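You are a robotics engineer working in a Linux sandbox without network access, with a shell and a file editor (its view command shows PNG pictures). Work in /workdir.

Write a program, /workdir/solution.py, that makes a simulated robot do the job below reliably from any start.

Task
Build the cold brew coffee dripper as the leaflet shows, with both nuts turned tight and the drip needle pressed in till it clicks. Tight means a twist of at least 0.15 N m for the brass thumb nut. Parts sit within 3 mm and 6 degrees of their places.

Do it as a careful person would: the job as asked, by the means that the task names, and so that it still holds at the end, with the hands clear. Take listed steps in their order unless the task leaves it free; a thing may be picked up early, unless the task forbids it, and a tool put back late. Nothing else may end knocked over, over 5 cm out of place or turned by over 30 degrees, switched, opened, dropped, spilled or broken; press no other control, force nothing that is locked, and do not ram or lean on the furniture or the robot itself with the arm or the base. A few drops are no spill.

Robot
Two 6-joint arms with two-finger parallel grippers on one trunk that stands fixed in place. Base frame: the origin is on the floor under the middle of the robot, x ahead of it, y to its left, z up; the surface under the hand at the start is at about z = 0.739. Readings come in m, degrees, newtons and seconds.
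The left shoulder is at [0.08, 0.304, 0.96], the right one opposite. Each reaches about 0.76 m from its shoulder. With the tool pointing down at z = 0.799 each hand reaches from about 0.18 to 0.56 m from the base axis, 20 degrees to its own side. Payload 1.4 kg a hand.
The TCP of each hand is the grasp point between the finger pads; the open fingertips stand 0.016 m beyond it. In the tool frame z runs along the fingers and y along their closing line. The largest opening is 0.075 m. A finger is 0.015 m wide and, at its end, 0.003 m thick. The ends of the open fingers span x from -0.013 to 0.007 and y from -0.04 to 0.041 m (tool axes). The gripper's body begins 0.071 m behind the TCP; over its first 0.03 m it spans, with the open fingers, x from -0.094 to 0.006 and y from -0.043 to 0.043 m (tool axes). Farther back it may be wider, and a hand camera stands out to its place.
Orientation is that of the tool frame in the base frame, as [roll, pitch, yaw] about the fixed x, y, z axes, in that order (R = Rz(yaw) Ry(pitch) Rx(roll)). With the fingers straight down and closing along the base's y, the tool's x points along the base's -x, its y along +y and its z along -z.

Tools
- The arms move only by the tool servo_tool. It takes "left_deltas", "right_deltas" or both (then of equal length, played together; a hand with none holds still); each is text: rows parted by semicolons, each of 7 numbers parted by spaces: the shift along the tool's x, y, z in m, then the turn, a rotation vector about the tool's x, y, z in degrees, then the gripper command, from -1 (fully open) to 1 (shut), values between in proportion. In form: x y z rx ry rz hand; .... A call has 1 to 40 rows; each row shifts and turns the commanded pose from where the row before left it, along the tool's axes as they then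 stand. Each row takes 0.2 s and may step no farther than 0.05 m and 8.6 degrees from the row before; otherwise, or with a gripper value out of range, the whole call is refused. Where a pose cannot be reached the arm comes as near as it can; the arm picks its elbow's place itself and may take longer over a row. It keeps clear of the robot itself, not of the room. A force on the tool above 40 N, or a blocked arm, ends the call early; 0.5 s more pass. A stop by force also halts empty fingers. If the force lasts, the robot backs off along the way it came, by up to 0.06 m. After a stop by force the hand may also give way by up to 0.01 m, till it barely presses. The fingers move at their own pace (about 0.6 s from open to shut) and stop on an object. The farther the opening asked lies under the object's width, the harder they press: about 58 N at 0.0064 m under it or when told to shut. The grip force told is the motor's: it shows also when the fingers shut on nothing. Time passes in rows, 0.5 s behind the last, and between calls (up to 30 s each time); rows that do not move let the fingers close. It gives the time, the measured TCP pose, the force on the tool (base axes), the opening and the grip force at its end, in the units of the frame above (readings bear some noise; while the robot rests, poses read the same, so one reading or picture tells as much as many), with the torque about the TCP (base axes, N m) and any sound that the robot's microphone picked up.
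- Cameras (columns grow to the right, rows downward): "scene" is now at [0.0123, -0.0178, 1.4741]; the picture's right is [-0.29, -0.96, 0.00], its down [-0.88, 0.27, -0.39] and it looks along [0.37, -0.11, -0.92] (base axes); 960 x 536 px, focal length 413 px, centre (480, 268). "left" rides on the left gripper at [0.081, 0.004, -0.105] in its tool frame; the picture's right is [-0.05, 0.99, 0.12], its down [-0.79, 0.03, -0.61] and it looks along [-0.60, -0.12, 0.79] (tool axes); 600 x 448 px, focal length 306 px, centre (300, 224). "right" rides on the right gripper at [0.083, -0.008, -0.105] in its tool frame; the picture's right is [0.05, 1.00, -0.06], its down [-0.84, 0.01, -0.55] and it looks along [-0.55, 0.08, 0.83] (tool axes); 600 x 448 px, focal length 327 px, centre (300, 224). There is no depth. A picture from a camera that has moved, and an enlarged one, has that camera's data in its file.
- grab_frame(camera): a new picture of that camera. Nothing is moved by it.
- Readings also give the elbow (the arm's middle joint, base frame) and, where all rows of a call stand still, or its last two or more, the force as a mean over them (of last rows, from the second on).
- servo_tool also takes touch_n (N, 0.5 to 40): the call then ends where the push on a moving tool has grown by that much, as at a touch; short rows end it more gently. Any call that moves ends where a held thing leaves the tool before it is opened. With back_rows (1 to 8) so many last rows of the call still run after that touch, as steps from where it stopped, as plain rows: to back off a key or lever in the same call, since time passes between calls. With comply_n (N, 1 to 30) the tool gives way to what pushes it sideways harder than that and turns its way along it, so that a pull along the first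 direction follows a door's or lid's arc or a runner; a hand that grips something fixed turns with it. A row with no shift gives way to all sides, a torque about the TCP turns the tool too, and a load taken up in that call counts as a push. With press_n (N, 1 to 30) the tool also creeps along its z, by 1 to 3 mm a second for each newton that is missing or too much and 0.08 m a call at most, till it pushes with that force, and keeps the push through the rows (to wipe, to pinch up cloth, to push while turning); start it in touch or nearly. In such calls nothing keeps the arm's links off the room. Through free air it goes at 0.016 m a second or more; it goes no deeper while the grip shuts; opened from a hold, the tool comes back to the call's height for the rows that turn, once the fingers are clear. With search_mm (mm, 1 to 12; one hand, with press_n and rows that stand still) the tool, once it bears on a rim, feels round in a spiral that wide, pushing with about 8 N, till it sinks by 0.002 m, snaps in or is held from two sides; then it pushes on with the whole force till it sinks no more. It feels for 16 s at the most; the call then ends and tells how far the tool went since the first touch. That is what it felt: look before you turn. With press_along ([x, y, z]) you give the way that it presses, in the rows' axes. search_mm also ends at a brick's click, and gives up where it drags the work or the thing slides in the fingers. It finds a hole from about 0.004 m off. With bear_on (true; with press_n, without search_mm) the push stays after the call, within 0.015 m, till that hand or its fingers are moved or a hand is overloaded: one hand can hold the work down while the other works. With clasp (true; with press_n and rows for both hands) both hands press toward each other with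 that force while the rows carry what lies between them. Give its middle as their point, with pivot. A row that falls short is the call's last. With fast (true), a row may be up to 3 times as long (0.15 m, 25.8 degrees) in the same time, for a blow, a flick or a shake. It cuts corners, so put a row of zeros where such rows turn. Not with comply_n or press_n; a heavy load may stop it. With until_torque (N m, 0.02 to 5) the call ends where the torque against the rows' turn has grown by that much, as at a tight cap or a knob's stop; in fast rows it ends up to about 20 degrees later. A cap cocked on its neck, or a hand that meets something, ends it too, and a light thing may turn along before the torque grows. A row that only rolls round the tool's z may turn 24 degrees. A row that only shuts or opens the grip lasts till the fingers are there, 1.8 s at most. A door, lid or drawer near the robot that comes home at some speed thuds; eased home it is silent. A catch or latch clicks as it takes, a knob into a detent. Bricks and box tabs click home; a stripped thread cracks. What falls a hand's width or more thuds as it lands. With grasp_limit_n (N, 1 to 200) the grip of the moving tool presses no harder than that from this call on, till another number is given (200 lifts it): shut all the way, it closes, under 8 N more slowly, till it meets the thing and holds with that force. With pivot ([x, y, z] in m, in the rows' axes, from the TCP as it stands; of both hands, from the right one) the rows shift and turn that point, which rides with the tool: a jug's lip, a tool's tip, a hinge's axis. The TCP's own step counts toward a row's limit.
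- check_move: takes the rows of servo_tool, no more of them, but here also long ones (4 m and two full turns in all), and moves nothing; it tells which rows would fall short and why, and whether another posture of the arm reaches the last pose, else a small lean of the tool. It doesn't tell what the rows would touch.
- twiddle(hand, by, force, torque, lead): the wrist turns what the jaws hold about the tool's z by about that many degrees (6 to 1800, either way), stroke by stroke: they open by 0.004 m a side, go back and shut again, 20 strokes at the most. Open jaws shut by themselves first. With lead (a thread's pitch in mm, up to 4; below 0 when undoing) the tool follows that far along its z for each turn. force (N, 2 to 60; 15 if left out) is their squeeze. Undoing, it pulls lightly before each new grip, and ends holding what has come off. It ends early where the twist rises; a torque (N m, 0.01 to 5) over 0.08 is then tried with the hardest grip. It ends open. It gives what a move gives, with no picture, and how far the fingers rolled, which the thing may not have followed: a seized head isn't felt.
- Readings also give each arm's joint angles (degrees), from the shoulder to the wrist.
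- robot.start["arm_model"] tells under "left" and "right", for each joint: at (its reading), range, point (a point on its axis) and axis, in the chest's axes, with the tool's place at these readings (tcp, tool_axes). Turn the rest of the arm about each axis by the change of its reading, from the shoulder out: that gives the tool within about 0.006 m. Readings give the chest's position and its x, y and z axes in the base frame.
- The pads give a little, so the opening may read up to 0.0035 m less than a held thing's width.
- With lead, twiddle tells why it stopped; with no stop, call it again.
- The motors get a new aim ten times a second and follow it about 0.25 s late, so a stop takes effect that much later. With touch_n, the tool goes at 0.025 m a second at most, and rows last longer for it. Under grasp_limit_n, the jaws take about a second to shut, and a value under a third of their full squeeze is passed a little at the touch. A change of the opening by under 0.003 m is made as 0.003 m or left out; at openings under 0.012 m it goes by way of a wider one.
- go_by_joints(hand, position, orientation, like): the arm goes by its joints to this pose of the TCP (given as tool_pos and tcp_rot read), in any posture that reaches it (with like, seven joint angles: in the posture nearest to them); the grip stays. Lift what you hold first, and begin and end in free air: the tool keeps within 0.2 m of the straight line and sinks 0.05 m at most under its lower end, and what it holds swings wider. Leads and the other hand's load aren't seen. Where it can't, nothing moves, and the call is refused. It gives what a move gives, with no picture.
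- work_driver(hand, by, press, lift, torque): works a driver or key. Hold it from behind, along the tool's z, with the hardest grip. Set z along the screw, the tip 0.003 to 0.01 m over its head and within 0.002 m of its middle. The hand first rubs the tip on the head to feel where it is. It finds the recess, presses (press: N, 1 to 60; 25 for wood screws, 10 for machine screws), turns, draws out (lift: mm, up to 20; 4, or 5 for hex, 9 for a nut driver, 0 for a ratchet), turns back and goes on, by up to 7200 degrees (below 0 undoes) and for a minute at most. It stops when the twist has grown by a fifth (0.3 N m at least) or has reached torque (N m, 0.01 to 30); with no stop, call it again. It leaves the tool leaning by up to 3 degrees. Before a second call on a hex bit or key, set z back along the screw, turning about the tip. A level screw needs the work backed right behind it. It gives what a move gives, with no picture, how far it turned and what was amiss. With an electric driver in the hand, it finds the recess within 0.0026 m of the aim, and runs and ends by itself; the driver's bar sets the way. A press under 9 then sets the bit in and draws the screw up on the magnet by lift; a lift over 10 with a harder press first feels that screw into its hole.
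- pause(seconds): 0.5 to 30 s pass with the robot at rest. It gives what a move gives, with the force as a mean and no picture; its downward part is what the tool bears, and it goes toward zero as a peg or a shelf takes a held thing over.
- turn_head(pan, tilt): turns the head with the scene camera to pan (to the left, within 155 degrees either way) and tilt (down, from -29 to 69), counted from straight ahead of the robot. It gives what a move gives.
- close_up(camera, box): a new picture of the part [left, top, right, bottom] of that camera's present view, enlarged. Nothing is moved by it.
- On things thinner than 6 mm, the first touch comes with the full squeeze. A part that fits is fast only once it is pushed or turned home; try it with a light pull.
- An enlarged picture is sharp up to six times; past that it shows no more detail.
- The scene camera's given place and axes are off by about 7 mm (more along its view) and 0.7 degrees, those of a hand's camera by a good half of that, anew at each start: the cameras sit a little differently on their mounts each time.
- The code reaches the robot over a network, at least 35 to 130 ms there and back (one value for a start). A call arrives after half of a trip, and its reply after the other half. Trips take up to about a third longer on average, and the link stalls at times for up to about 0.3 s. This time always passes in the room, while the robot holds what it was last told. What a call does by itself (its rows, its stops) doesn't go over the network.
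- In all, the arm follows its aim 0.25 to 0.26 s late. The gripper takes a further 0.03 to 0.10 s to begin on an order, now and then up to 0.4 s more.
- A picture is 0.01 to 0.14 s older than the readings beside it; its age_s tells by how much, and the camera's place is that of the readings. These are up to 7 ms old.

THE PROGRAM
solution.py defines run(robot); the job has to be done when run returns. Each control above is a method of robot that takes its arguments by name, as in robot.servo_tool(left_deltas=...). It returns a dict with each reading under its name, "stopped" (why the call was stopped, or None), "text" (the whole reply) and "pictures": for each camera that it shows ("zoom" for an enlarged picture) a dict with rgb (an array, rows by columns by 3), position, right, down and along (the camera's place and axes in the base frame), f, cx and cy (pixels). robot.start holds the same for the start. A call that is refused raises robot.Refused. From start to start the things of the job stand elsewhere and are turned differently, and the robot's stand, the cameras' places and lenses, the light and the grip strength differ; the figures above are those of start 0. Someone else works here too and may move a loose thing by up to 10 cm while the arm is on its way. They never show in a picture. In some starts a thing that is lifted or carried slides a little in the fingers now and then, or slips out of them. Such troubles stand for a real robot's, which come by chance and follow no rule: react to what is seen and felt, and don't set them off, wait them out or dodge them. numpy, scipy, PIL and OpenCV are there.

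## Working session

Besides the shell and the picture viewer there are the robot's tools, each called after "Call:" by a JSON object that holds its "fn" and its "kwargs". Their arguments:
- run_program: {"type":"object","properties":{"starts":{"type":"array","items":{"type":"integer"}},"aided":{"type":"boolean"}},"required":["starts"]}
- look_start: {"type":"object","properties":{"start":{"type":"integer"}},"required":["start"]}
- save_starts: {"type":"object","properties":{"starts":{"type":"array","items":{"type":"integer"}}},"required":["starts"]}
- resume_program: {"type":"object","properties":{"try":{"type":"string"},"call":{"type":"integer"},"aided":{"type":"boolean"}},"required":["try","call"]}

Start 0 reads:
time_s: 0.0
left_tool_pos: [0.3118, 0.3543, 0.9606]
left_tcp_rot: [179.7, -0.6, -179.4]
left_contact_force: [-0.3, 0.3, -0.5]
left_ft_torque: [-0.01, 0.01, -0.02]
left_finger_gap: 0.075
left_grip_force: 0.0
left_joint angles: [-10.3, 6.9, 0.0, 101.8, 71.9, 90.4, -9.7]
left_elbow: [0.111, 0.3091, 1.2222]
right_tool_pos: [0.3243, -0.3946, 0.9926]
right_tcp_rot: [-179.6, 0.2, -179.4]
right_contact_force: [-1.5, -0.2, -0.3]
right_ft_torque: [0.0, -0.02, -0.05]
right_finger_gap: 0.075
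right_grip_force: 0.0
right_joint angles: [-16.8, 10.7, 0.0, 90.0, 79.0, 90.3, -17.4]
right_elbow: [0.1261, -0.32, 1.219]
chest position: [0.0001, 0.0, 0.9601]
chest axes: [[1.0, 0.0001, 0.0], [-0.0001, 1.0, 0.0], [0.0, 0.0, 1.0]]
head pan, tilt: [-17.0, 67.3]
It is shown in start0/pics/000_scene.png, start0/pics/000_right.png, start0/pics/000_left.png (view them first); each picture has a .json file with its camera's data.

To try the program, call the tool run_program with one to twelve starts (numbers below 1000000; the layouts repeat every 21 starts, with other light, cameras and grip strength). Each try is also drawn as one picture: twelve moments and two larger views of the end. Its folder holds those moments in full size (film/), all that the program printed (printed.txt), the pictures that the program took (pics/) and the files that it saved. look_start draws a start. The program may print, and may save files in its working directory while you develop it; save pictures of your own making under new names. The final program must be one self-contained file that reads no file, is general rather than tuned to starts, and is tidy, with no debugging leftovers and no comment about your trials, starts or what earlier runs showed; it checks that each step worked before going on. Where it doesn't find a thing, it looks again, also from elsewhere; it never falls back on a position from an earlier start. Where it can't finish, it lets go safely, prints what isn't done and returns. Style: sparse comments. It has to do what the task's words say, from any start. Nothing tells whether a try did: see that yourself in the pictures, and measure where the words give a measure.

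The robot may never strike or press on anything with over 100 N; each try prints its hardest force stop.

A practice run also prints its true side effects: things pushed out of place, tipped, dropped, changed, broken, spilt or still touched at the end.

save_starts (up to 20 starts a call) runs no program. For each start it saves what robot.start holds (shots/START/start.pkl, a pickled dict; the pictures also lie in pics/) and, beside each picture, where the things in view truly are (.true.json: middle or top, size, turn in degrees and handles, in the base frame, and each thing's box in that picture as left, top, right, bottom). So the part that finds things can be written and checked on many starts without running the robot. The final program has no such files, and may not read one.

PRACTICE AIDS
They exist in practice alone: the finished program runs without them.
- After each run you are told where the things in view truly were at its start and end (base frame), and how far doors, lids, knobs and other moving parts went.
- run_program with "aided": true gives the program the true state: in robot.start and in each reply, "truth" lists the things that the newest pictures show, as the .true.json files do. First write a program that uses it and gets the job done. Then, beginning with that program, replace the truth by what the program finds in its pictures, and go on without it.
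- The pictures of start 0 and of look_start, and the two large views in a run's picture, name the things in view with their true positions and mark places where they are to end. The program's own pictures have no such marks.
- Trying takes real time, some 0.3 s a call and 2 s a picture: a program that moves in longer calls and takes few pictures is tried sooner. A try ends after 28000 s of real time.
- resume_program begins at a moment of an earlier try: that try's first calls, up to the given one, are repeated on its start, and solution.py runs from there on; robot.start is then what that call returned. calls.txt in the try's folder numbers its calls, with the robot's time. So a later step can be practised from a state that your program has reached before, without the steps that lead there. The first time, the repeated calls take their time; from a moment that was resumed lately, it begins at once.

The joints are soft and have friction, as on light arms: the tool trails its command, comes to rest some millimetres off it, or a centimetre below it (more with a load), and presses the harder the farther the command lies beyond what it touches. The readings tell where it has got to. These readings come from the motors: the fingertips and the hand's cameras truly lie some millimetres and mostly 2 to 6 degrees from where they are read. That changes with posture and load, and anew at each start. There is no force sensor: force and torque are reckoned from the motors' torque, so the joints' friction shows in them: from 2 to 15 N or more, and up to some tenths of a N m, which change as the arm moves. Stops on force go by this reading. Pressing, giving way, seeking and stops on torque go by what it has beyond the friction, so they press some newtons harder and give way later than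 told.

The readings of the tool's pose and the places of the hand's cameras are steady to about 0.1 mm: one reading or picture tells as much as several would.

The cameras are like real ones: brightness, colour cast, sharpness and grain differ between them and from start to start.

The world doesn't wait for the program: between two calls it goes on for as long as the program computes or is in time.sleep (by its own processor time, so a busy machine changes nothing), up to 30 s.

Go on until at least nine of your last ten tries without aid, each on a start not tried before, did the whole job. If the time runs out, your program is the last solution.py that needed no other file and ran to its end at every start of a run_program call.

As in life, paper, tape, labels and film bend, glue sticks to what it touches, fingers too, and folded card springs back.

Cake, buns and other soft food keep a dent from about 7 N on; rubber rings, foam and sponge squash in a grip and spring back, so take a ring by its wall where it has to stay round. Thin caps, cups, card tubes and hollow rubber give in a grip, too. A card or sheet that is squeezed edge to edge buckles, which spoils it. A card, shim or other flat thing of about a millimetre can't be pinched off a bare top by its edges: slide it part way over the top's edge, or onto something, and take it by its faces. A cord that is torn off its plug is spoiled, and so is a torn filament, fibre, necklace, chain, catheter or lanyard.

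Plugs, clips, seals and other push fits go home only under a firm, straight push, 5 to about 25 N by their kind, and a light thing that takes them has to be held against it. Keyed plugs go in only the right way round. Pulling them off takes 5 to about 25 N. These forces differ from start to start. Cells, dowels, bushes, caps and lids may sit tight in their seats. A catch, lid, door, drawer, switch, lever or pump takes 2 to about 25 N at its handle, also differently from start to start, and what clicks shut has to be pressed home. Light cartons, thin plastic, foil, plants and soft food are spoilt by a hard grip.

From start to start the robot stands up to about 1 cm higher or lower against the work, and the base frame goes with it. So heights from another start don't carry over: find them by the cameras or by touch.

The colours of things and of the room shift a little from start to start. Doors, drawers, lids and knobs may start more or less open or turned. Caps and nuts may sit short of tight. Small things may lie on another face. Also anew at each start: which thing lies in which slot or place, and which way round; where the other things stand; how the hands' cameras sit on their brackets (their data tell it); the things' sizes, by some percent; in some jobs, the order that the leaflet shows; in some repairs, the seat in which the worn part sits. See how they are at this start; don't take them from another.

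```bash
cd /workdir; ls -laR . | head -50; cat start0/pics/*.json; nproc; free -g; python3 -V
```

```text
.:
total 16
drwxr-xr-x  4 agent agent 4096 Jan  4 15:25 .
drwxr-xr-x 22 root  root  4096 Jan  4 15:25 ..
drwxr-xr-x  2 agent agent 4096 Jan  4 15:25 pics
drwxr-xr-x  3 agent agent 4096 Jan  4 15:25 start0

./pics:
total 8
drwxr-xr-x 2 agent agent 4096 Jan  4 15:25 .
drwxr-xr-x 4 agent agent 4096 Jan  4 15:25 ..

./start0:
total 12
drwxr-xr-x 3 agent agent 4096 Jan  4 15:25 .
drwxr-xr-x 4 agent agent 4096 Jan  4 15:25 ..
drwxr-xr-x 2 agent agent 4096 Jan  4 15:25 pics

./start0/pics:
total 1348
drwxr-xr-x 2 agent agent   4096 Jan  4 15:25 .
drwxr-xr-x 3 agent agent   4096 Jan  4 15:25 ..
-rw-r--r-- 1 agent agent    199 Jan  1  1970 000_left.json
-rw-r--r-- 1 agent agent 347430 Jan  1  1970 000_left.png
-rw-r--r-- 1 agent agent    194 Jan  1  1970 000_right.json
-rw-r--r-- 1 agent agent 326845 Jan  1  1970 000_right.png
-rw-r--r-- 1 agent agent    199 Jan  1  1970 000_scene.json
-rw-r--r-- 1 agent agent 680444 Jan  1  1970 000_scene.png
{"position": [0.2314, 0.3575, 1.0661], "right": [0.0453, 0.9928, -0.1113], "down": [0.8006, 0.0306, 0.5984], "along": [0.5975, -0.1161, -0.7934], "f": 305.5, "cx": 300.0, "cy": 224.0, "age_s": 0.045}{"position": [0.2413, -0.4028, 1.0965], "right": [-0.0605, 0.997, 0.0499], "down": [0.8341, 0.023, 0.551], "along": [0.5482, 0.075, -0.833], "f": 327.0, "cx": 300.0, "cy": 224.0, "age_s": 0.021}{"position": [0.0123, -0.0178, 1.4741], "right": [-0.2923, -0.9563, 0.0], "down": [-0.882, 0.2696, -0.3864], "along": [0.3696, -0.1129, -0.9223], "f": 412.8, "cx": 480.0, "cy": 268.0, "age_s": 0.019}2
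               total        used        free      shared  buff/cache   available
Mem:               3           0           3           0           0           3
Swap:              0           0           0
Python 3.13.15
```

View /workdir/start0/pics/000_scene.png

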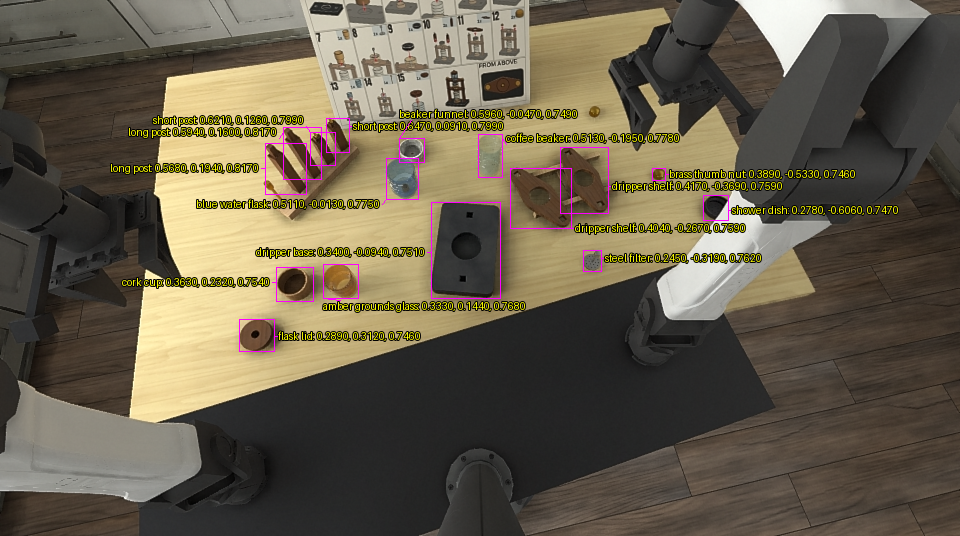

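View /workdir/start0/pics/000_right.png

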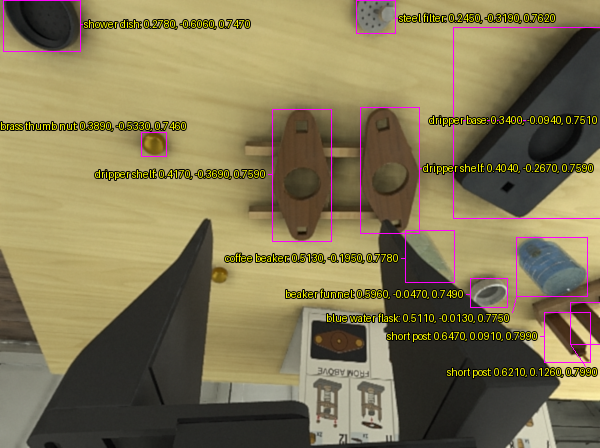

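View /workdir/start0/pics/000_left.png

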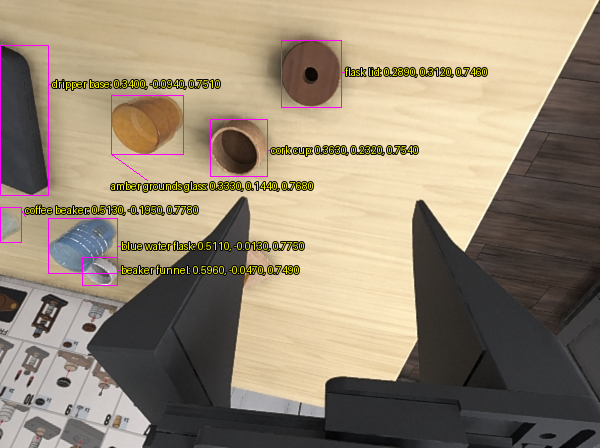

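Call:
{"fn": "save_starts", "kwargs": {"starts": [0,1,2,3,4,5,6,7,8,9,10,11,12,13,14,15,16,17,18,19]}}

```text
shots/0: start.pkl, pics/000_scene.true.json, pics/000_right.true.json, pics/000_left.true.json
shots/1: start.pkl, pics/000_scene.true.json, pics/000_right.true.json, pics/000_left.true.json
shots/2: start.pkl, pics/000_scene.true.json, pics/000_right.true.json, pics/000_left.true.json
shots/3: start.pkl, pics/000_scene.true.json, pics/000_right.true.json, pics/000_left.true.json
shots/4: start.pkl, pics/000_scene.true.json, pics/000_right.true.json, pics/000_left.true.json
shots/5: start.pkl, pics/000_scene.true.json, pics/000_right.true.json, pics/000_left.true.json
shots/6: start.pkl, pics/000_scene.true.json, pics/000_right.true.json, pics/000_left.true.json
shots/7: start.pkl, pics/000_scene.true.json, pics/000_right.true.json, pics/000_left.true.json
shots/8: start.pkl, pics/000_scene.true.json, pics/000_right.true.json, pics/000_left.true.json
shots/9: start.pkl, pics/000_scene.true.json, pics/000_right.true.json, pics/000_left.true.json
shots/10: start.pkl, pics/000_scene.true.json, pics/000_right.true.json, pics/000_left.true.json
shots/11: start.pkl, pics/000_scene.true.json, pics/000_right.true.json, pics/000_left.true.json
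shots/12: start.pkl, pics/000_scene.true.json, pics/000_right.true.json, pics/000_left.true.json
shots/13: start.pkl, pics/000_scene.true.json, pics/000_right.true.json, pics/000_left.true.json
shots/14: start.pkl, pics/000_scene.true.json, pics/000_right.true.json, pics/000_left.true.json
shots/15: start.pkl, pics/000_scene.true.json, pics/000_right.true.json, pics/000_left.true.json
shots/16: start.pkl, pics/000_scene.true.json, pics/000_right.true.json, pics/000_left.true.json
shots/17: start.pkl, pics/000_scene.true.json, pics/000_right.true.json, pics/000_left.true.json
shots/18: start.pkl, pics/000_scene.true.json, pics/000_right.true.json, pics/000_left.true.json
shots/19: start.pkl, pics/000_scene.true.json, pics/000_right.true.json, pics/000_left.true.json
```

```bash
cd /workdir; ls shots shots/0 shots/0/pics; cat shots/0/pics/*scene*.true.json; pip list 2>/dev/null
```

```text
shots:
0
1
10
11
12
13
14
15
16
17
18
19
2
3
4
5
6
7
8
9

shots/0:
pics
start.pkl

shots/0/pics:
000_left.json
000_left.png
000_left.true.json
000_right.json
000_right.png
000_right.true.json
000_scene.json
000_scene.png
000_scene.true.json
{"time_s": 0.0, "things": [{"name": "dripper base", "centre": [0.34, -0.094, 0.751], "size": [0.187, 0.116, 0.024], "yaw": 158.0, "tilt": 0, "foot_top_z": [0.739, 0.763], "box": [431, 202, 500, 298]}, {"name": "long post", "centre": [0.594, 0.16, 0.817], "size": [0.021, 0.021, 0.145], "yaw": 37.0, "tilt": 0, "foot_top_z": [0.744, 0.889], "box": [283, 127, 321, 179]}, {"name": "short post", "centre": [0.621, 0.126, 0.799], "size": [0.021, 0.021, 0.084], "yaw": -153.0, "tilt": 0, "foot_top_z": [0.756, 0.841], "box": [310, 132, 335, 165]}, {"name": "long post", "centre": [0.568, 0.194, 0.817], "size": [0.021, 0.021, 0.145], "yaw": 132.0, "tilt": 0, "foot_top_z":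 [0.744, 0.889], "box": [265, 143, 306, 194]}, {"name": "short post", "centre": [0.647, 0.091, 0.799], "size": [0.021, 0.021, 0.084], "yaw": -153.0, "tilt": 0, "foot_top_z": [0.756, 0.841], "box": [326, 118, 349, 152]}, {"name": "dripper shelf", "centre": [0.404, -0.267, 0.759], "size": [0.166, 0.067, 0.009], "yaw": 22.0, "tilt": 0, "foot_top_z": [0.754, 0.763], "box": [510, 168, 571, 228]}, {"name": "dripper shelf", "centre": [0.417, -0.369, 0.759], "size": [0.166, 0.067, 0.009], "yaw": 7.0, "tilt": 0, "foot_top_z": [0.754, 0.763], "box": [560, 147, 608, 213]}, {"name": "cork cup", "centre": [0.363, 0.232, 0.754], "size": [0.056, 0.056, 0.03], "yaw": 92.0, "tilt": 0, "foot_top_z": [0.739, 0.769], "box": [276, 267, 313, 301]}, {"name": "coffee beaker", "centre": [0.513, -0.195, 0.778], "size": [0.049, 0.049, 0.079], "yaw": -154.0, "tilt": 0, "foot_top_z": [0.739, 0.818], "box": [478, 134, 502, 177]}, {"name": "beaker funnel", "centre": [0.596, -0.047, 0.749], "size": [0.052, 0.052, 0.022], "yaw": 152.0, "tilt": 0, "foot_top_z": [0.739, 0.76], "box": [399, 138, 424, 162]}, {"name": "amber grounds glass", "centre": [0.333, 0.144, 0.768], "size": [0.05, 0.05, 0.059], "yaw": -126.0, "tilt": 0, "foot_top_z": [0.739, 0.798], "box": [323, 264, 358, 298]}, {"name": "steel filter", "centre": [0.245, -0.319, 0.762], "size": [0.034, 0.034, 0.047], "yaw": -57.0, "tilt": 0, "foot_top_z": [0.739, 0.785], "box": [583, 250, 601, 271]}, {"name": "shower dish", "centre": [0.278, -0.606, 0.747], "size": [0.052, 0.052, 0.017], "yaw": -30.0, "tilt": 0, "foot_top_z": [0.739, 0.756], "box": [703, 195, 728, 220]}, {"name": "blue water flask", "centre": [0.511, -0.013, 0.775], "size": [0.056, 0.056, 0.072], "yaw": -23.0, "tilt": 0, "foot_top_z": [0.739, 0.811], "box": [386, 158, 418, 199]}, {"name":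 "flask lid", "centre": [0.289, 0.312, 0.746], "size": [0.056, 0.056, 0.015], "yaw": 169.0, "tilt": 0, "foot_top_z": [0.739, 0.754], "box": [239, 319, 274, 351]}, {"name": "brass thumb nut", "centre": [0.389, -0.533, 0.746], "size": [0.023, 0.022, 0.015], "yaw": 91.0, "tilt": 0, "foot_top_z": [0.739, 0.754], "box": [652, 168, 665, 180]}]}
```

Call:
{"fn": "save_starts", "kwargs": {"starts": [20,21,22,23,24,25,26,27,28,29,30,31,32,33,34,35,36,37,38,39]}}

```text
shots/20: start.pkl, pics/000_scene.true.json, pics/000_right.true.json, pics/000_left.true.json
shots/21: start.pkl, pics/000_scene.true.json, pics/000_right.true.json, pics/000_left.true.json
shots/22: start.pkl, pics/000_scene.true.json, pics/000_right.true.json, pics/000_left.true.json
shots/23: start.pkl, pics/000_scene.true.json, pics/000_right.true.json, pics/000_left.true.json
shots/24: start.pkl, pics/000_scene.true.json, pics/000_right.true.json, pics/000_left.true.json
shots/25: start.pkl, pics/000_scene.true.json, pics/000_right.true.json, pics/000_left.true.json
shots/26: start.pkl, pics/000_scene.true.json, pics/000_right.true.json, pics/000_left.true.json
shots/27: start.pkl, pics/000_scene.true.json, pics/000_right.true.json, pics/000_left.true.json
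shots/28: start.pkl, pics/000_scene.true.json, pics/000_right.true.json, pics/000_left.true.json
shots/29: start.pkl, pics/000_scene.true.json, pics/000_right.true.json, pics/000_left.true.json
shots/30: start.pkl, pics/000_scene.true.json, pics/000_right.true.json, pics/000_left.true.json
shots/31: start.pkl, pics/000_scene.true.json, pics/000_right.true.json, pics/000_left.true.json
shots/32: start.pkl, pics/000_scene.true.json, pics/000_right.true.json, pics/000_left.true.json
shots/33: start.pkl, pics/000_scene.true.json, pics/000_right.true.json, pics/000_left.true.json
shots/34: start.pkl, pics/000_scene.true.json, pics/000_right.true.json, pics/000_left.true.json
shots/35: start.pkl, pics/000_scene.true.json, pics/000_right.true.json, pics/000_left.true.json
shots/36: start.pkl, pics/000_scene.true.json, pics/000_right.true.json, pics/000_left.true.json
shots/37: start.pkl, pics/000_scene.true.json, pics/000_right.true.json, pics/000_left.true.json
shots/38: start.pkl, pics/000_scene.true.json, pics/000_right.true.json, pics/000_left.true.json
shots/39: start.pkl, pics/000_scene.true.json, pics/000_right.true.json, pics/000_left.true.json
```

```bash
cd /workdir; python3 -c "
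import pickle, numpy as np, cv2, scipy
print(np.__version__, cv2.__version__, scipy.__version__)
d=pickle.load(open('shots/0/start.pkl','rb'))
for k,v in d.items():
    if k=='pictures':
        for c,p in v.items(): print(c,{a:(b if a!='rgb' else b.shape) for a,b in p.items()})
    else: print(k,repr(v))
from PIL import Image
for j in range(4):
    W=Image.new('RGB',(1920,536*3))
    for i in range(6):
        W.paste(Image.open(f'shots/{j*6+i}/pics/000_scene.png'),((i%2)*960,(i//2)*536))
    W.save(f'pics/m{j}.png')
"; python3 -c "import torch"; python3 -c "import mujoco"; which gcc g++ cc clang; python3 -c "help('modules')" 2>/dev/null | tr -s ' \n' ' ' | head -c 5000
```

```text
2.3.5 4.12.0 1.16.1
stopped None
text 'time_s: 0.0\nleft_tool_pos: [0.3118, 0.3543, 0.9606]\nleft_tcp_rot: [179.7, -0.6, -179.4]\nleft_contact_force: [-0.3, 0.3, -0.5]\nleft_ft_torque: [-0.01, 0.01, -0.02]\nleft_finger_gap: 0.075\nleft_grip_force: 0.0\nleft_joint angles: [-10.3, 6.9, 0.0, 101.8, 71.9, 90.4, -9.7]\nleft_elbow: [0.111, 0.3091, 1.2222]\nright_tool_pos: [0.3243, -0.3946, 0.9926]\nright_tcp_rot: [-179.6, 0.2, -179.4]\nright_contact_force: [-1.5, -0.2, -0.3]\nright_ft_torque: [0.0, -0.02, -0.05]\nright_finger_gap: 0.075\nright_grip_force: 0.0\nright_joint angles: [-16.8, 10.7, 0.0, 90.0, 79.0, 90.3, -17.4]\nright_elbow: [0.1261, -0.32, 1.219]\nchest position: [0.0001, 0.0, 0.9601]\nchest axes: [[1.0, 0.0001, 0.0], [-0.0001, 1.0, 0.0], [0.0, 0.0, 1.0]]\nhead pan, tilt: [-17.0, 67.3]'
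time_s 0.0
left_tool_pos [0.3118, 0.3543, 0.9606]
left_tcp_rot [179.7, -0.6, -179.4]
left_contact_force [-0.3, 0.3, -0.5]
left_ft_torque [-0.01, 0.01, -0.02]
left_finger_gap 0.075
left_grip_force 0.0
left_joint angles [-10.3, 6.9, 0.0, 101.8, 71.9, 90.4, -9.7]
left_elbow [0.111, 0.3091, 1.2222]
right_tool_pos [0.3243, -0.3946, 0.9926]
right_tcp_rot [-179.6, 0.2, -179.4]
right_contact_force [-1.5, -0.2, -0.3]
right_ft_torque [0.0, -0.02, -0.05]
right_finger_gap 0.075
right_grip_force 0.0
right_joint angles [-16.8, 10.7, 0.0, 90.0, 79.0, 90.3, -17.4]
right_elbow [0.1261, -0.32, 1.219]
chest position [0.0001, 0.0, 0.9601]
chest axes [[1.0, 0.0001, 0.0], [-0.0001, 1.0, 0.0], [0.0, 0.0, 1.0]]
head pan, tilt [-17.0, 67.3]
scene {'position': array([ 0.0123, -0.0178,  1.4741]), 'right': array([-0.2923, -0.9563,  0.    ]), 'down': array([-0.882 ,  0.2696, -0.3864]), 'along': array([ 0.3696, -0.1129, -0.9223]), 'f': 412.8, 'cx': 480.0, 'cy': 268.0, 'age_s': 0.019, 'rgb': (536, 960, 3)}
right {'position': array([ 0.2413, -0.4028,  1.0965]), 'right': array([-0.0605,  0.997 ,  0.0499]), 'down': array([0.8341, 0.023 , 0.551 ]), 'along': array([ 0.5482,  0.075 , -0.833 ]), 'f': 327.0, 'cx': 300.0, 'cy': 224.0, 'age_s': 0.021, 'rgb': (448, 600, 3)}
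left {'position': array([0.2314, 0.3575, 1.0661]), 'right': array([ 0.0453,  0.9928, -0.1113]), 'down': array([0.8006, 0.0306, 0.5984]), 'along': array([ 0.5975, -0.1161, -0.7934]), 'f': 305.5, 'cx': 300.0, 'cy': 224.0, 'age_s': 0.045, 'rgb': (448, 600, 3)}
arm_model {'left': {'at': [-10.29, 6.93, 0.0, 101.76, 71.86, 90.35, -9.72], 'range': [[-148.0, 173.0], [-88.0, 118.0], [0.0, 0.0], [2.0, 175.0], [-88.0, 88.0], [2.0, 178.0], [-118.0, 118.0]], 'point': [[0.06, 0.3, -0.0409], [0.0797, 0.3035, 0.0], [0.0797, 0.3035, 0.0], [0.111, 0.3092, 0.2621], [0.3583, 0.3541, 0.2404], [0.3964, 0.3611, 0.166], [0.3572, 0.3542, 0.1311]], 'axis': [[0.0, 0.0, -1.0], [-0.1787, 0.9839, 0.0], [0.0, 0.0, 0.0], [-0.1787, 0.9839, 0.0], [-0.1787, 0.9839, 0.0], [0.9839, 0.1787, -0.0095], [0.0105, -0.0043, 0.9999]], 'slides': [False, False, False, False, False, False, False], 'tcp': [0.3118, 0.3543, 0.0006], 'tool_axes': [[-0.9999, -0.0101, 0.0104], [-0.01, 0.9999, 0.0044], [-0.0105, 0.0043, -0.9999]]}, 'right': {'at': [-16.81, 10.72, 0.0, 89.98, 79.0, 90.34, -17.38], 'range': [[-148.0, 173.0], [-88.0, 118.0], [0.0, 0.0], [2.0, 175.0], [-88.0, 88.0], [2.0, 178.0], [-118.0, 118.0]], 'point': [[0.06, -0.3, -0.0409], [0.0792, -0.3058, 0.0], [0.0792, -0.3058, 0.0], [0.1262, -0.32, 0.2594], [0.3673, -0.3928, 0.2728], [0.4055, -0.4044, 0.199], [0.3678, -0.3932, 0.1635]], 'axis': [[0.0, 0.0, 1.0], [0.2892, 0.9573, 0.0], [0.0, 0.0, 0.0], [0.2892, 0.9573, 0.0], [0.2892, 0.9573, 0.0], [-0.9573, 0.2892, -0.0052], [0.0033, -0.0071, -1.0]], 'slides': [False, False, False, False, False, False, False], 'tcp': [0.3242, -0.3946, 0.0324], 'tool_axes': [[-0.9999, -0.0099, -0.0033], [-0.0099, 0.9999, -0.0072], [0.0033, -0.0071, -1.0]]}}
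 Please wait a moment while I gather a list of all available modules... OpenGL _stat fcntl readline PIL _statistics filecmp reprlib __future__ _string fileinput resource __hello__ _strptime fnmatch rlcompleter __phello__ _struct fractions robot_link _abc _suggestions fsspec runpy _aix_support _symtable ftplib sched _android_support _sysconfig functools scipy _apple_support _sysconfigdata__linux_x86_64-linux-gnu gc secrets _ast _testbuffer genericpath select _asyncio _testcapi getopt selectors _bisect _testclinic getpass shelve _blake2 _testclinic_limited gettext shlex _bz2 _testexternalinspection glfw shutil _codecs _testimportmultiple glob signal _codecs_cn _testinternalcapi graphlib site _codecs_hk _testlimitedcapi grp smtplib _codecs_iso2022 _testmultiphase gzip socket _codecs_jp _testsinglephase hashlib socketserver _codecs_kr _thread heapq sqlite3 _codecs_tw _threading_local hmac sre_compile _collections _tokenize html sre_constants _collections_abc _tracemalloc http sre_parse _colorize _typing idlelib ssl _compat_pickle _uuid imaplib stat _compression _warnings importlib statistics _contextvars _weakref importlib_resources string _csv _weakrefset inspect stringprep _ctypes _xxtestfuzz io struct _ctypes_test _zoneinfo ipaddress subprocess _curses abc itertools symtable _curses_panel absl json sys _datetime antigravity keyword sysconfig _dbm argparse linecache syslog _decimal array locale tabnanny _elementtree ast logging tarfile _functools asyncio lzma tempfile _gdbm atexit mailbox termios _hashlib base64 marshal test _heapq bdb math textwrap _imp binascii mimetypes this _interpchannels bisect mmap threading _interpqueues builtins modulefinder time _interpreters bz2 mujoco timeit _io cProfile multiprocessing tkinter _ios_support calendar netrc token _json cmath ntpath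 tokenize _locale cmd nturl2path tomllib _lsprof code numbers trace _lzma codecs numpy traceback _markupbase codeop opcode tracemalloc _md5 collections operator tty _multibytecodec colorsys optparse turtle _multiprocessing compileall os turtledemo _opcode concurrent pathlib types _opcode_metadata configparser pdb typing _operator contextlib pickle typing_extensions _osx_support contextvars pickletools unicodedata _pickle copy pkgutil unittest _posixshmem copyreg platform urllib _posixsubprocess csv plistlib uuid _py_abc ctypes poplib venv _pydatetime curses posix warnings _pydecimal cv2 posixpath wave _pyio dataclasses pprint weakref _pylong datetime profile webbrowser _pyrepl dbm pstats wsgiref _queue decimal pty xml _random difflib pwd xmlrpc _sha1 dis py_compile xxlimited _sha2 doctest pyclbr xxlimited_35 _sha3 email pydoc xxsubtype _signal encodings pydoc_data zipapp _sitebuiltins ensurepip pyexpat zipfile _socket enum queue zipimport _sqlite3 errno quopri zipp _sre etils random zlib _ssl faulthandler re zoneinfo Enter any module name to get more help. Or, type "modules spam" to search for modules whose name or summary contain the string "spam". Traceback (most recent call last):
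  File "<string>", line 1, in <module>
    import torch
ModuleNotFoundError: No module named 'torch'
which: no gcc in (/usr/local/sbin:/usr/local/bin:/usr/sbin:/usr/bin:/sbin:/bin)
which: no g++ in (/usr/local/sbin:/usr/local/bin:/usr/sbin:/usr/bin:/sbin:/bin)
which: no cc in (/usr/local/sbin:/usr/local/bin:/usr/sbin:/usr/bin:/sbin:/bin)
which: no clang in (/usr/local/sbin:/usr/local/bin:/usr/sbin:/usr/bin:/sbin:/bin)
```

View /workdir/pics/m0.png

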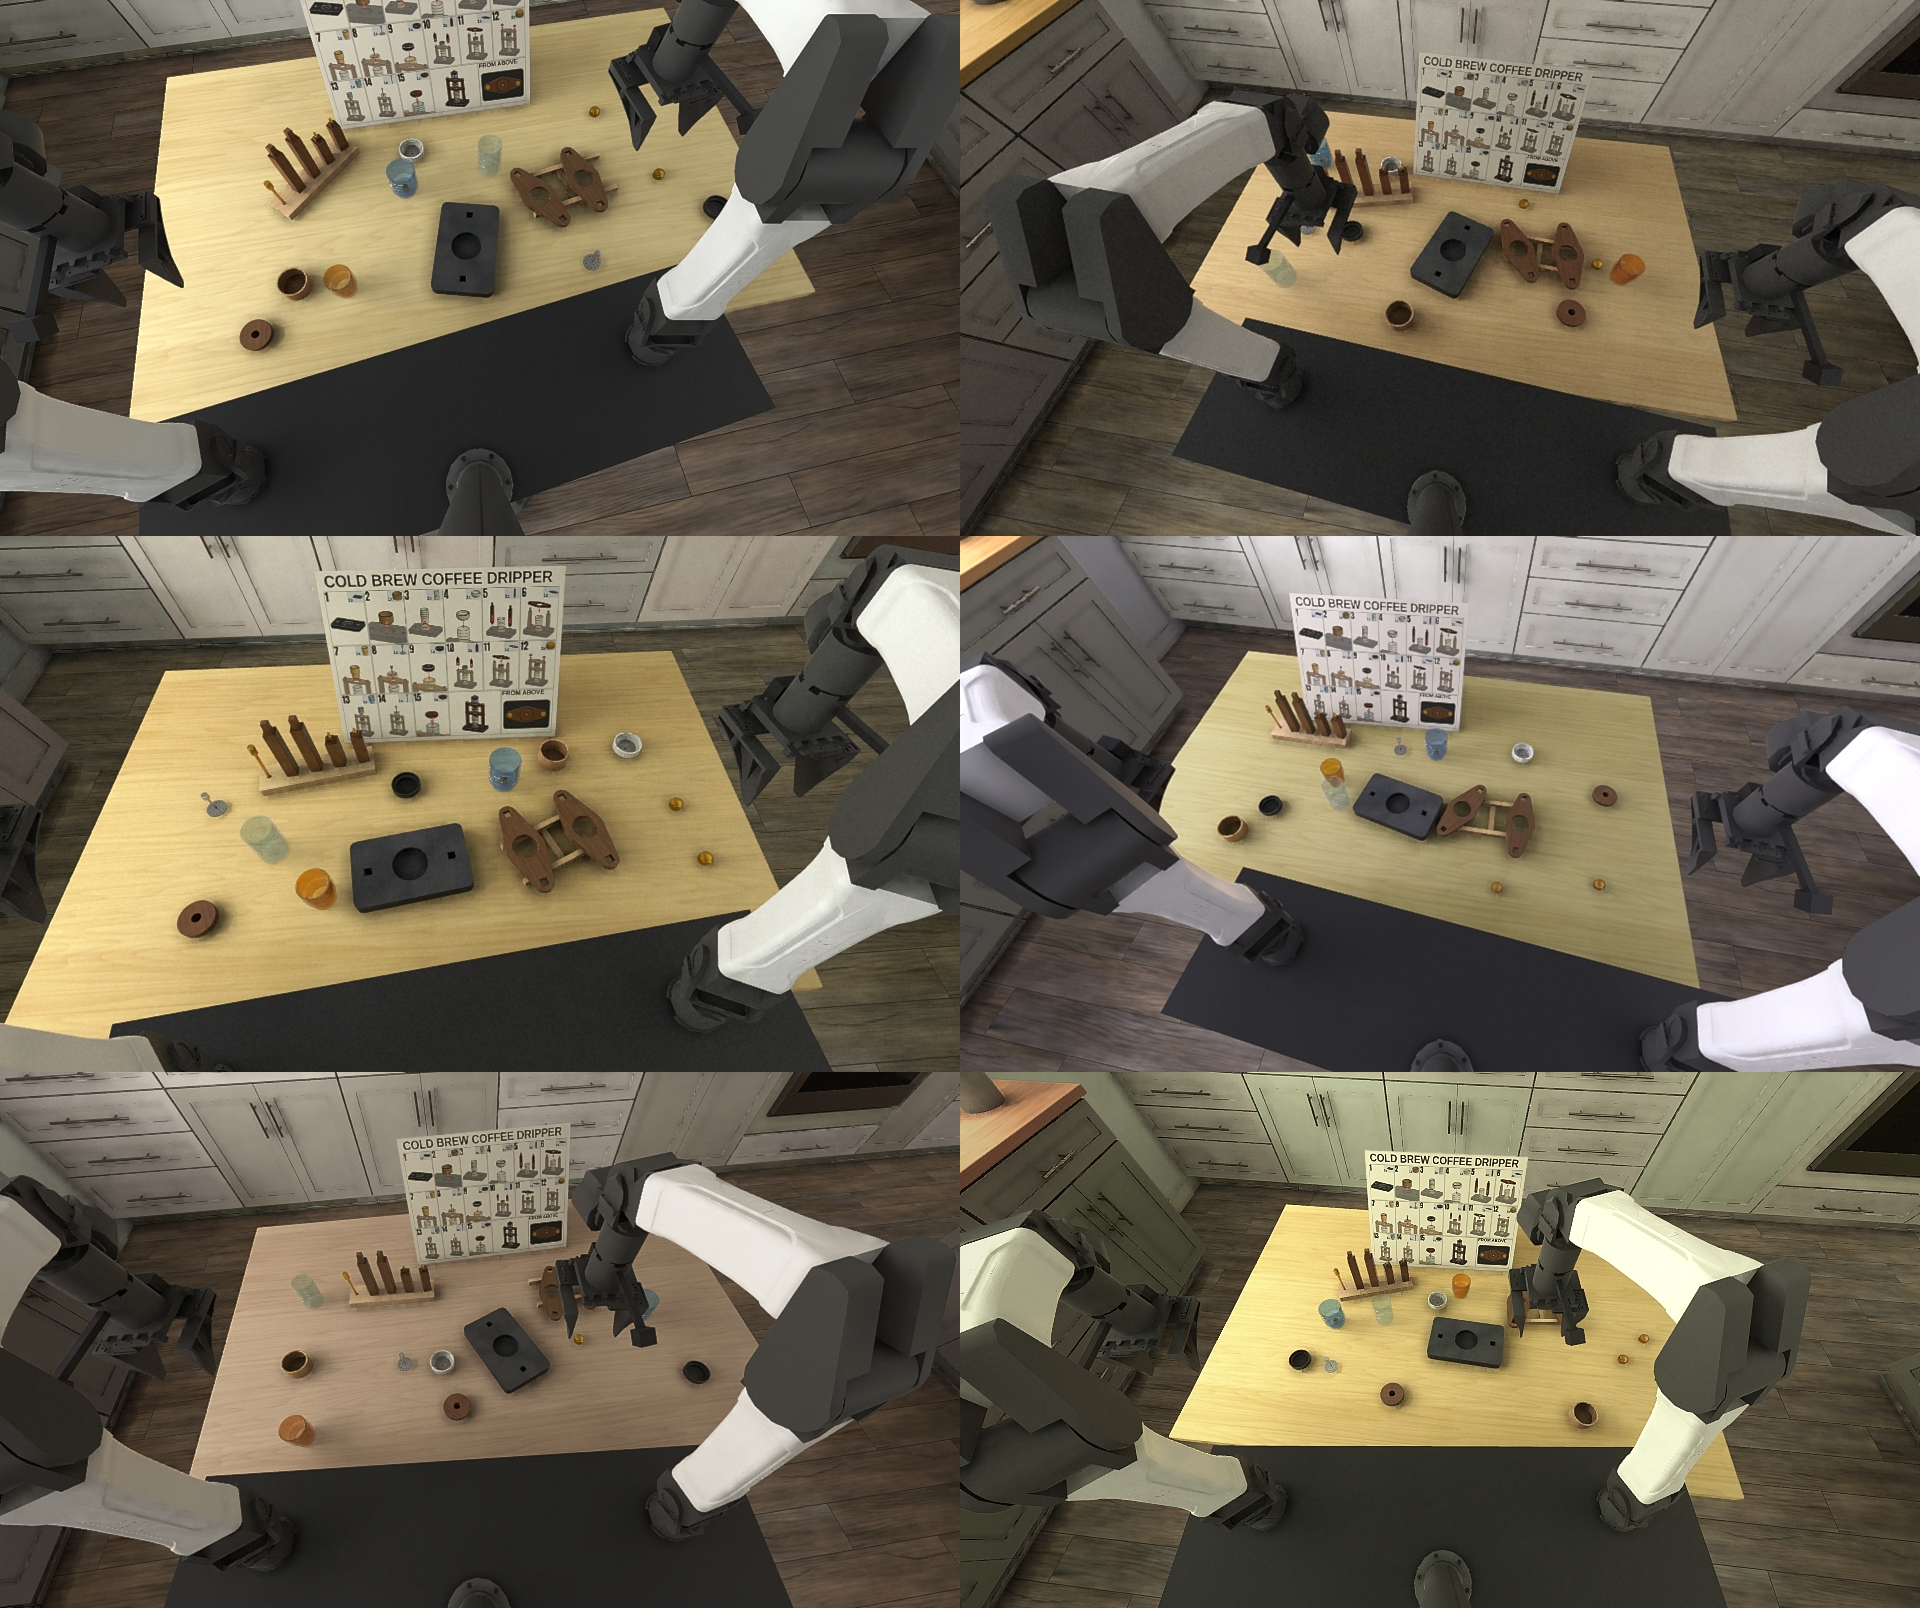

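```bash
cd /workdir; cat > solution.py <<'EOF'
import numpy as np
def run(robot):
    r = robot.turn_head(pan=-10, tilt=45)
    print(r['text'])
    print(r.keys(), r['pictures'].keys())
    r = robot.grab_frame(camera='scene')
    print(r['text'])
    print(r.get('truth'))
    for box in ([330,100,630,330],[330,100,480,215],[480,100,630,215],[330,215,480,330],[480,215,630,330]):
        r = robot.close_up(camera='scene', box=box)
        print(r['text'], {k:(v if k!='rgb' else v.shape) for k,v in r['pictures']['zoom'].items()})
EOF
```

```text
(no output)
```

Call:
{"fn": "run_program", "kwargs": {"starts": [0], "aided": true}}

```text
start 0: the program ran to its end; ended at 2 s after 7 calls; force stops 0; side effects: none; picture: runs/003_start0/film.png
truly, at the start (base frame, m): dripper base middle [0.34, -0.094, 0.751], turned 158.0 degrees; long post middle [0.594, 0.16, 0.817], turned 37.0 degrees; short post middle [0.621, 0.126, 0.799], turned -153.0 degrees; long post middle [0.568, 0.194, 0.817], turned 132.0 degrees; short post middle [0.647, 0.091, 0.799], turned -153.0 degrees; dripper shelf middle [0.404, -0.267, 0.759], turned 22.0 degrees; dripper shelf middle [0.417, -0.369, 0.759], turned 7.0 degrees; cork cup middle [0.363, 0.232, 0.754], turned 92.0 degrees; coffee beaker middle [0.513, -0.195, 0.778], turned -154.0 degrees; beaker funnel middle [0.596, -0.047, 0.749], turned 152.0 degrees; amber grounds glass middle [0.333, 0.144, 0.768], turned -126.0 degrees; steel filter middle [0.245, -0.319, 0.762], turned -57.0 degrees; shower dish middle [0.278, -0.606, 0.747], turned -30.0 degrees; blue water flask middle [0.511, -0.013, 0.775], turned -23.0 degrees; flask lid middle [0.289, 0.312, 0.746], turned 169.0 degrees; brass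 thumb nut middle [0.389, -0.533, 0.746], turned 91.0 degrees
truly, at the end (base frame, m): dripper base middle [0.34, -0.094, 0.751], turned 158.0 degrees; long post middle [0.594, 0.16, 0.817], turned 37.0 degrees; short post middle [0.621, 0.126, 0.799], turned -153.0 degrees; long post middle [0.568, 0.194, 0.817], turned 132.0 degrees; short post middle [0.647, 0.091, 0.799], turned -153.0 degrees; dripper shelf middle [0.404, -0.267, 0.759], turned 22.0 degrees; dripper shelf middle [0.417, -0.369, 0.759], turned 7.0 degrees; cork cup middle [0.363, 0.232, 0.754], turned 92.0 degrees; coffee beaker middle [0.513, -0.195, 0.778], turned -154.0 degrees; beaker funnel middle [0.596, -0.047, 0.749], turned 152.0 degrees; amber grounds glass middle [0.333, 0.144, 0.768], turned -126.0 degrees; steel filter middle [0.245, -0.319, 0.762], turned -57.0 degrees; shower dish middle [0.278, -0.606, 0.747], turned -30.0 degrees; blue water flask middle [0.511, -0.013, 0.775], turned -23.0 degrees; flask lid middle [0.289, 0.312, 0.746], turned 169.0 degrees; brass thumb nut middle [0.389, -0.533, 0.746], turned 91.0 degrees
], 'size': [0.052, 0.052, 0.022], 'yaw': 152.0, 'tilt': 0, 'foot_top_z': [0.739, 0.76]}, {'name': 'amber grounds glass', 'centre': [0.333, 0.144, 0.768], 'size': [0.05, 0.05, 0.059], 'yaw': -126.0, 'tilt': 0, 'foot_top_z': [0.739, 0.798]}, {'name': 'steel filter', 'centre': [0.245, -0.319, 0.762], 'size': [0.034, 0.034, 0.047], 'yaw': -57.0, 'tilt': 0, 'foot_top_z': [0.739, 0.785]}, {'name': 'shower dish', 'centre': [0.278, -0.606, 0.747], 'size': [0.052, 0.052, 0.017], 'yaw': -30.0, 'tilt': 0, 'foot_top_z': [0.739, 0.756]}, {'name': 'blue water flask', 'centre': [0.511, -0.013, 0.775], 'size': [0.056, 0.056, 0.072], 'yaw': -23.0, 'tilt': 0, 'foot_top_z':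 [0.739, 0.811]}, {'name': 'flask lid', 'centre': [0.289, 0.312, 0.746], 'size': [0.056, 0.056, 0.015], 'yaw': 169.0, 'tilt': 0, 'foot_top_z': [0.739, 0.754]}, {'name': 'brass thumb nut', 'centre': [0.389, -0.533, 0.746], 'size': [0.023, 0.022, 0.015], 'yaw': 91.0, 'tilt': 0, 'foot_top_z': [0.739, 0.754]}]
2.33 times; it has an f, cx and cy of its own {'position': array([ 0.0398, -0.015 ,  1.5034]), 'right': array([-0.1727, -0.985 ,  0.    ]), 'down': array([-0.6955,  0.122 , -0.7081]), 'along': array([ 0.6975, -0.1223, -0.7061]), 'f': 962.0, 'cx': 480.0, 'cy': 391.5, 'age_s': 0.026, 'rgb': (536, 960, 3)}
4.66 times; it has an f, cx and cy of its own {'position': array([ 0.0398, -0.015 ,  1.5034]), 'right': array([-0.1727, -0.985 ,  0.    ]), 'down': array([-0.6955,  0.122 , -0.7081]), 'along': array([ 0.6975, -0.1223, -0.7061]), 'f': 1924.1, 'cx': 829.6, 'cy': 783.0, 'age_s': 0.032, 'rgb': (536, 960, 3)}
4.66 times; it has an f, cx and cy of its own {'position': array([ 0.0398, -0.015 ,  1.5034]), 'right': array([-0.1727, -0.985 ,  0.    ]), 'down': array([-0.6955,  0.122 , -0.7081]), 'along': array([ 0.6975, -0.1223, -0.7061]), 'f': 1924.1, 'cx': 130.4, 'cy': 783.0, 'age_s': 0.042, 'rgb': (536, 960, 3)}
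4.66 times; it has an f, cx and cy of its own {'position': array([ 0.0398, -0.015 ,  1.5034]), 'right': array([-0.1727, -0.985 ,  0.    ]), 'down': array([-0.6955,  0.122 , -0.7081]), 'along': array([ 0.6975, -0.1223, -0.7061]), 'f': 1924.1, 'cx': 829.6, 'cy': 247.0, 'age_s': 0.038, 'rgb': (536, 960, 3)}
4.66 times; it has an f, cx and cy of its own {'position': array([ 0.0398, -0.015 ,  1.5034]), 'right': array([-0.1727, -0.985 ,  0.    ]), 'down': array([-0.6955,  0.122 , -0.7081]), 'along': array([ 0.6975, -0.1223, -0.7061]), 'f': 1924.1, 'cx': 130.4, 'cy': 247.0, 'age_s': 0.044, 'rgb': (536, 960, 3)}
```

```bash
cd /workdir; ls -R runs/003_start0; cat runs/003_start0/calls.txt; head -c 3000 runs/003_start0/printed.txt
```

```text
runs/003_start0:
calls.txt
film
film.png
pics
printed.txt
solution.py

runs/003_start0/film:
00_0s.png
01_0s.png
02_0s.png
03_1s.png
04_1s.png
05_1s.png
06_1s.png
07_1s.png
08_1s.png
09_2s.png
10_2s.png
11_2s.png

runs/003_start0/pics:
000_left.json
000_left.png
000_right.json
000_right.png
000_scene.json
000_scene.png
002_scene.json
002_scene.png
003_zoom.json
003_zoom.png
004_zoom.json
004_zoom.png
005_zoom.json
005_zoom.png
006_zoom.json
006_zoom.png
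007_zoom.json
007_zoom.png
1 1.4 s turn_head
2 1.4 s grab_frame
3 1.6 s close_up
4 1.7 s close_up
5 1.8 s close_up
6 2.0 s close_up
7 2.1 s close_up
time_s: 1.4
left_tool_pos: [0.3118, 0.3544, 0.9605]
left_tcp_rot: [179.7, -0.6, -179.4]
left_contact_force: [0.0, 0.1, 0.3]
left_ft_torque: [-0.01, -0.03, 0.01]
left_finger_gap: 0.075
left_grip_force: 0.1
left_joint angles: [-10.3, 6.9, 0.0, 101.8, 71.9, 90.4, -9.7]
left_elbow: [0.111, 0.3091, 1.2222]
right_tool_pos: [0.3243, -0.3946, 0.9926]
right_tcp_rot: [-179.6, 0.2, -179.4]
right_contact_force: [-0.8, -0.1, -0.2]
right_ft_torque: [-0.01, 0.02, -0.01]
right_finger_gap: 0.075
right_grip_force: 0.1
right_joint angles: [-16.8, 10.7, 0.0, 90.0, 79.0, 90.3, -17.4]
right_elbow: [0.1261, -0.32, 1.219]
chest position: [0.0001, 0.0, 0.9601]
chest axes: [[1.0, 0.0, 0.0], [0.0, 1.0, 0.0], [0.0, 0.0, 1.0]]
head pan, tilt: [-9.9, 44.9]
dict_keys(['stopped', 'text', 'time_s', 'left_tool_pos', 'left_tcp_rot', 'left_contact_force', 'left_ft_torque', 'left_finger_gap', 'left_grip_force', 'left_joint angles', 'left_elbow', 'right_tool_pos', 'right_tcp_rot', 'right_contact_force', 'right_ft_torque', 'right_finger_gap', 'right_grip_force', 'right_joint angles', 'right_elbow', 'chest position', 'chest axes', 'head pan, tilt', 'truth', 'pictures']) dict_keys([])
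taken
[{'name': 'dripper base', 'centre': [0.34, -0.094, 0.751], 'size': [0.187, 0.116, 0.024], 'yaw': 158.0, 'tilt': 0, 'foot_top_z': [0.739, 0.763]}, {'name': 'long post', 'centre': [0.594, 0.16, 0.817], 'size': [0.021, 0.021, 0.145], 'yaw': 37.0, 'tilt': 0, 'foot_top_z': [0.744, 0.889]}, {'name': 'short post', 'centre': [0.621, 0.126, 0.799], 'size': [0.021, 0.021, 0.084], 'yaw': -153.0, 'tilt': 0, 'foot_top_z': [0.756, 0.841]}, {'name': 'long post', 'centre': [0.568, 0.194, 0.817], 'size': [0.021, 0.021, 0.145], 'yaw': 132.0, 'tilt': 0, 'foot_top_z': [0.744, 0.889]}, {'name': 'short post', 'centre': [0.647, 0.091, 0.799], 'size': [0.021, 0.021, 0.084], 'yaw': -153.0, 'tilt': 0, 'foot_top_z': [0.756, 0.841]}, {'name': 'dripper shelf', 'centre': [0.404, -0.267, 0.759], 'size': [0.166, 0.067, 0.009], 'yaw': 22.0, 'tilt': 0, 'foot_top_z': [0.754, 0.763]}, {'name': 'dripper shelf', 'centre': [0.417, -0.369, 0.759], 'size': [0.166, 0.067, 0.009], 'yaw': 7.0, 'tilt': 0, 'foot_top_z': [0.754, 0.763]}, {'name': 'cork cup', 'centre': [0.363, 0.232, 0.754], 'size': [0.056, 0.056, 0.03], 'yaw': 92.0, 'tilt': 0, 'foot_top_z': [0.739, 0.769]}, {'name': 'coffee beaker', 'centre': [0.513, -0.195, 0.778], 'size': [0.049, 0.049, 0.079], 'yaw': -154.0, 'tilt': 0, 'foot_top_z': [0.739, 0.818]}, {'name': 'beaker funnel', 'centre': [0.596, -0.047, 0.749], 'size': [0.052, 0.052, 0.022], 'yaw': 152.0, 'tilt': 0, 'foot_top_z': [0.739, 0.76]}, {'name': 'amber grounds glass', 'centre': [0.333, 0.144, 0.768], 'size': [0.05, 0.05, 0.059], 'yaw': -126.0, 'tilt': 0, 'foot_top_z': [0.739, 0.798]}, {'name': 'steel filter', 'centre': [0.245, -0.319, 0.762], 'size': [0.034, 0.034, 0.047], 'yaw': -57.0, 'tilt': 0, 'foot_top_z': [0.739, 0.785]}, {'name': 'shower dish', 'centre': [0.278, -0.606, 0.747],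 'size': [0.052, 0.052, 0.017], 'yaw'
```

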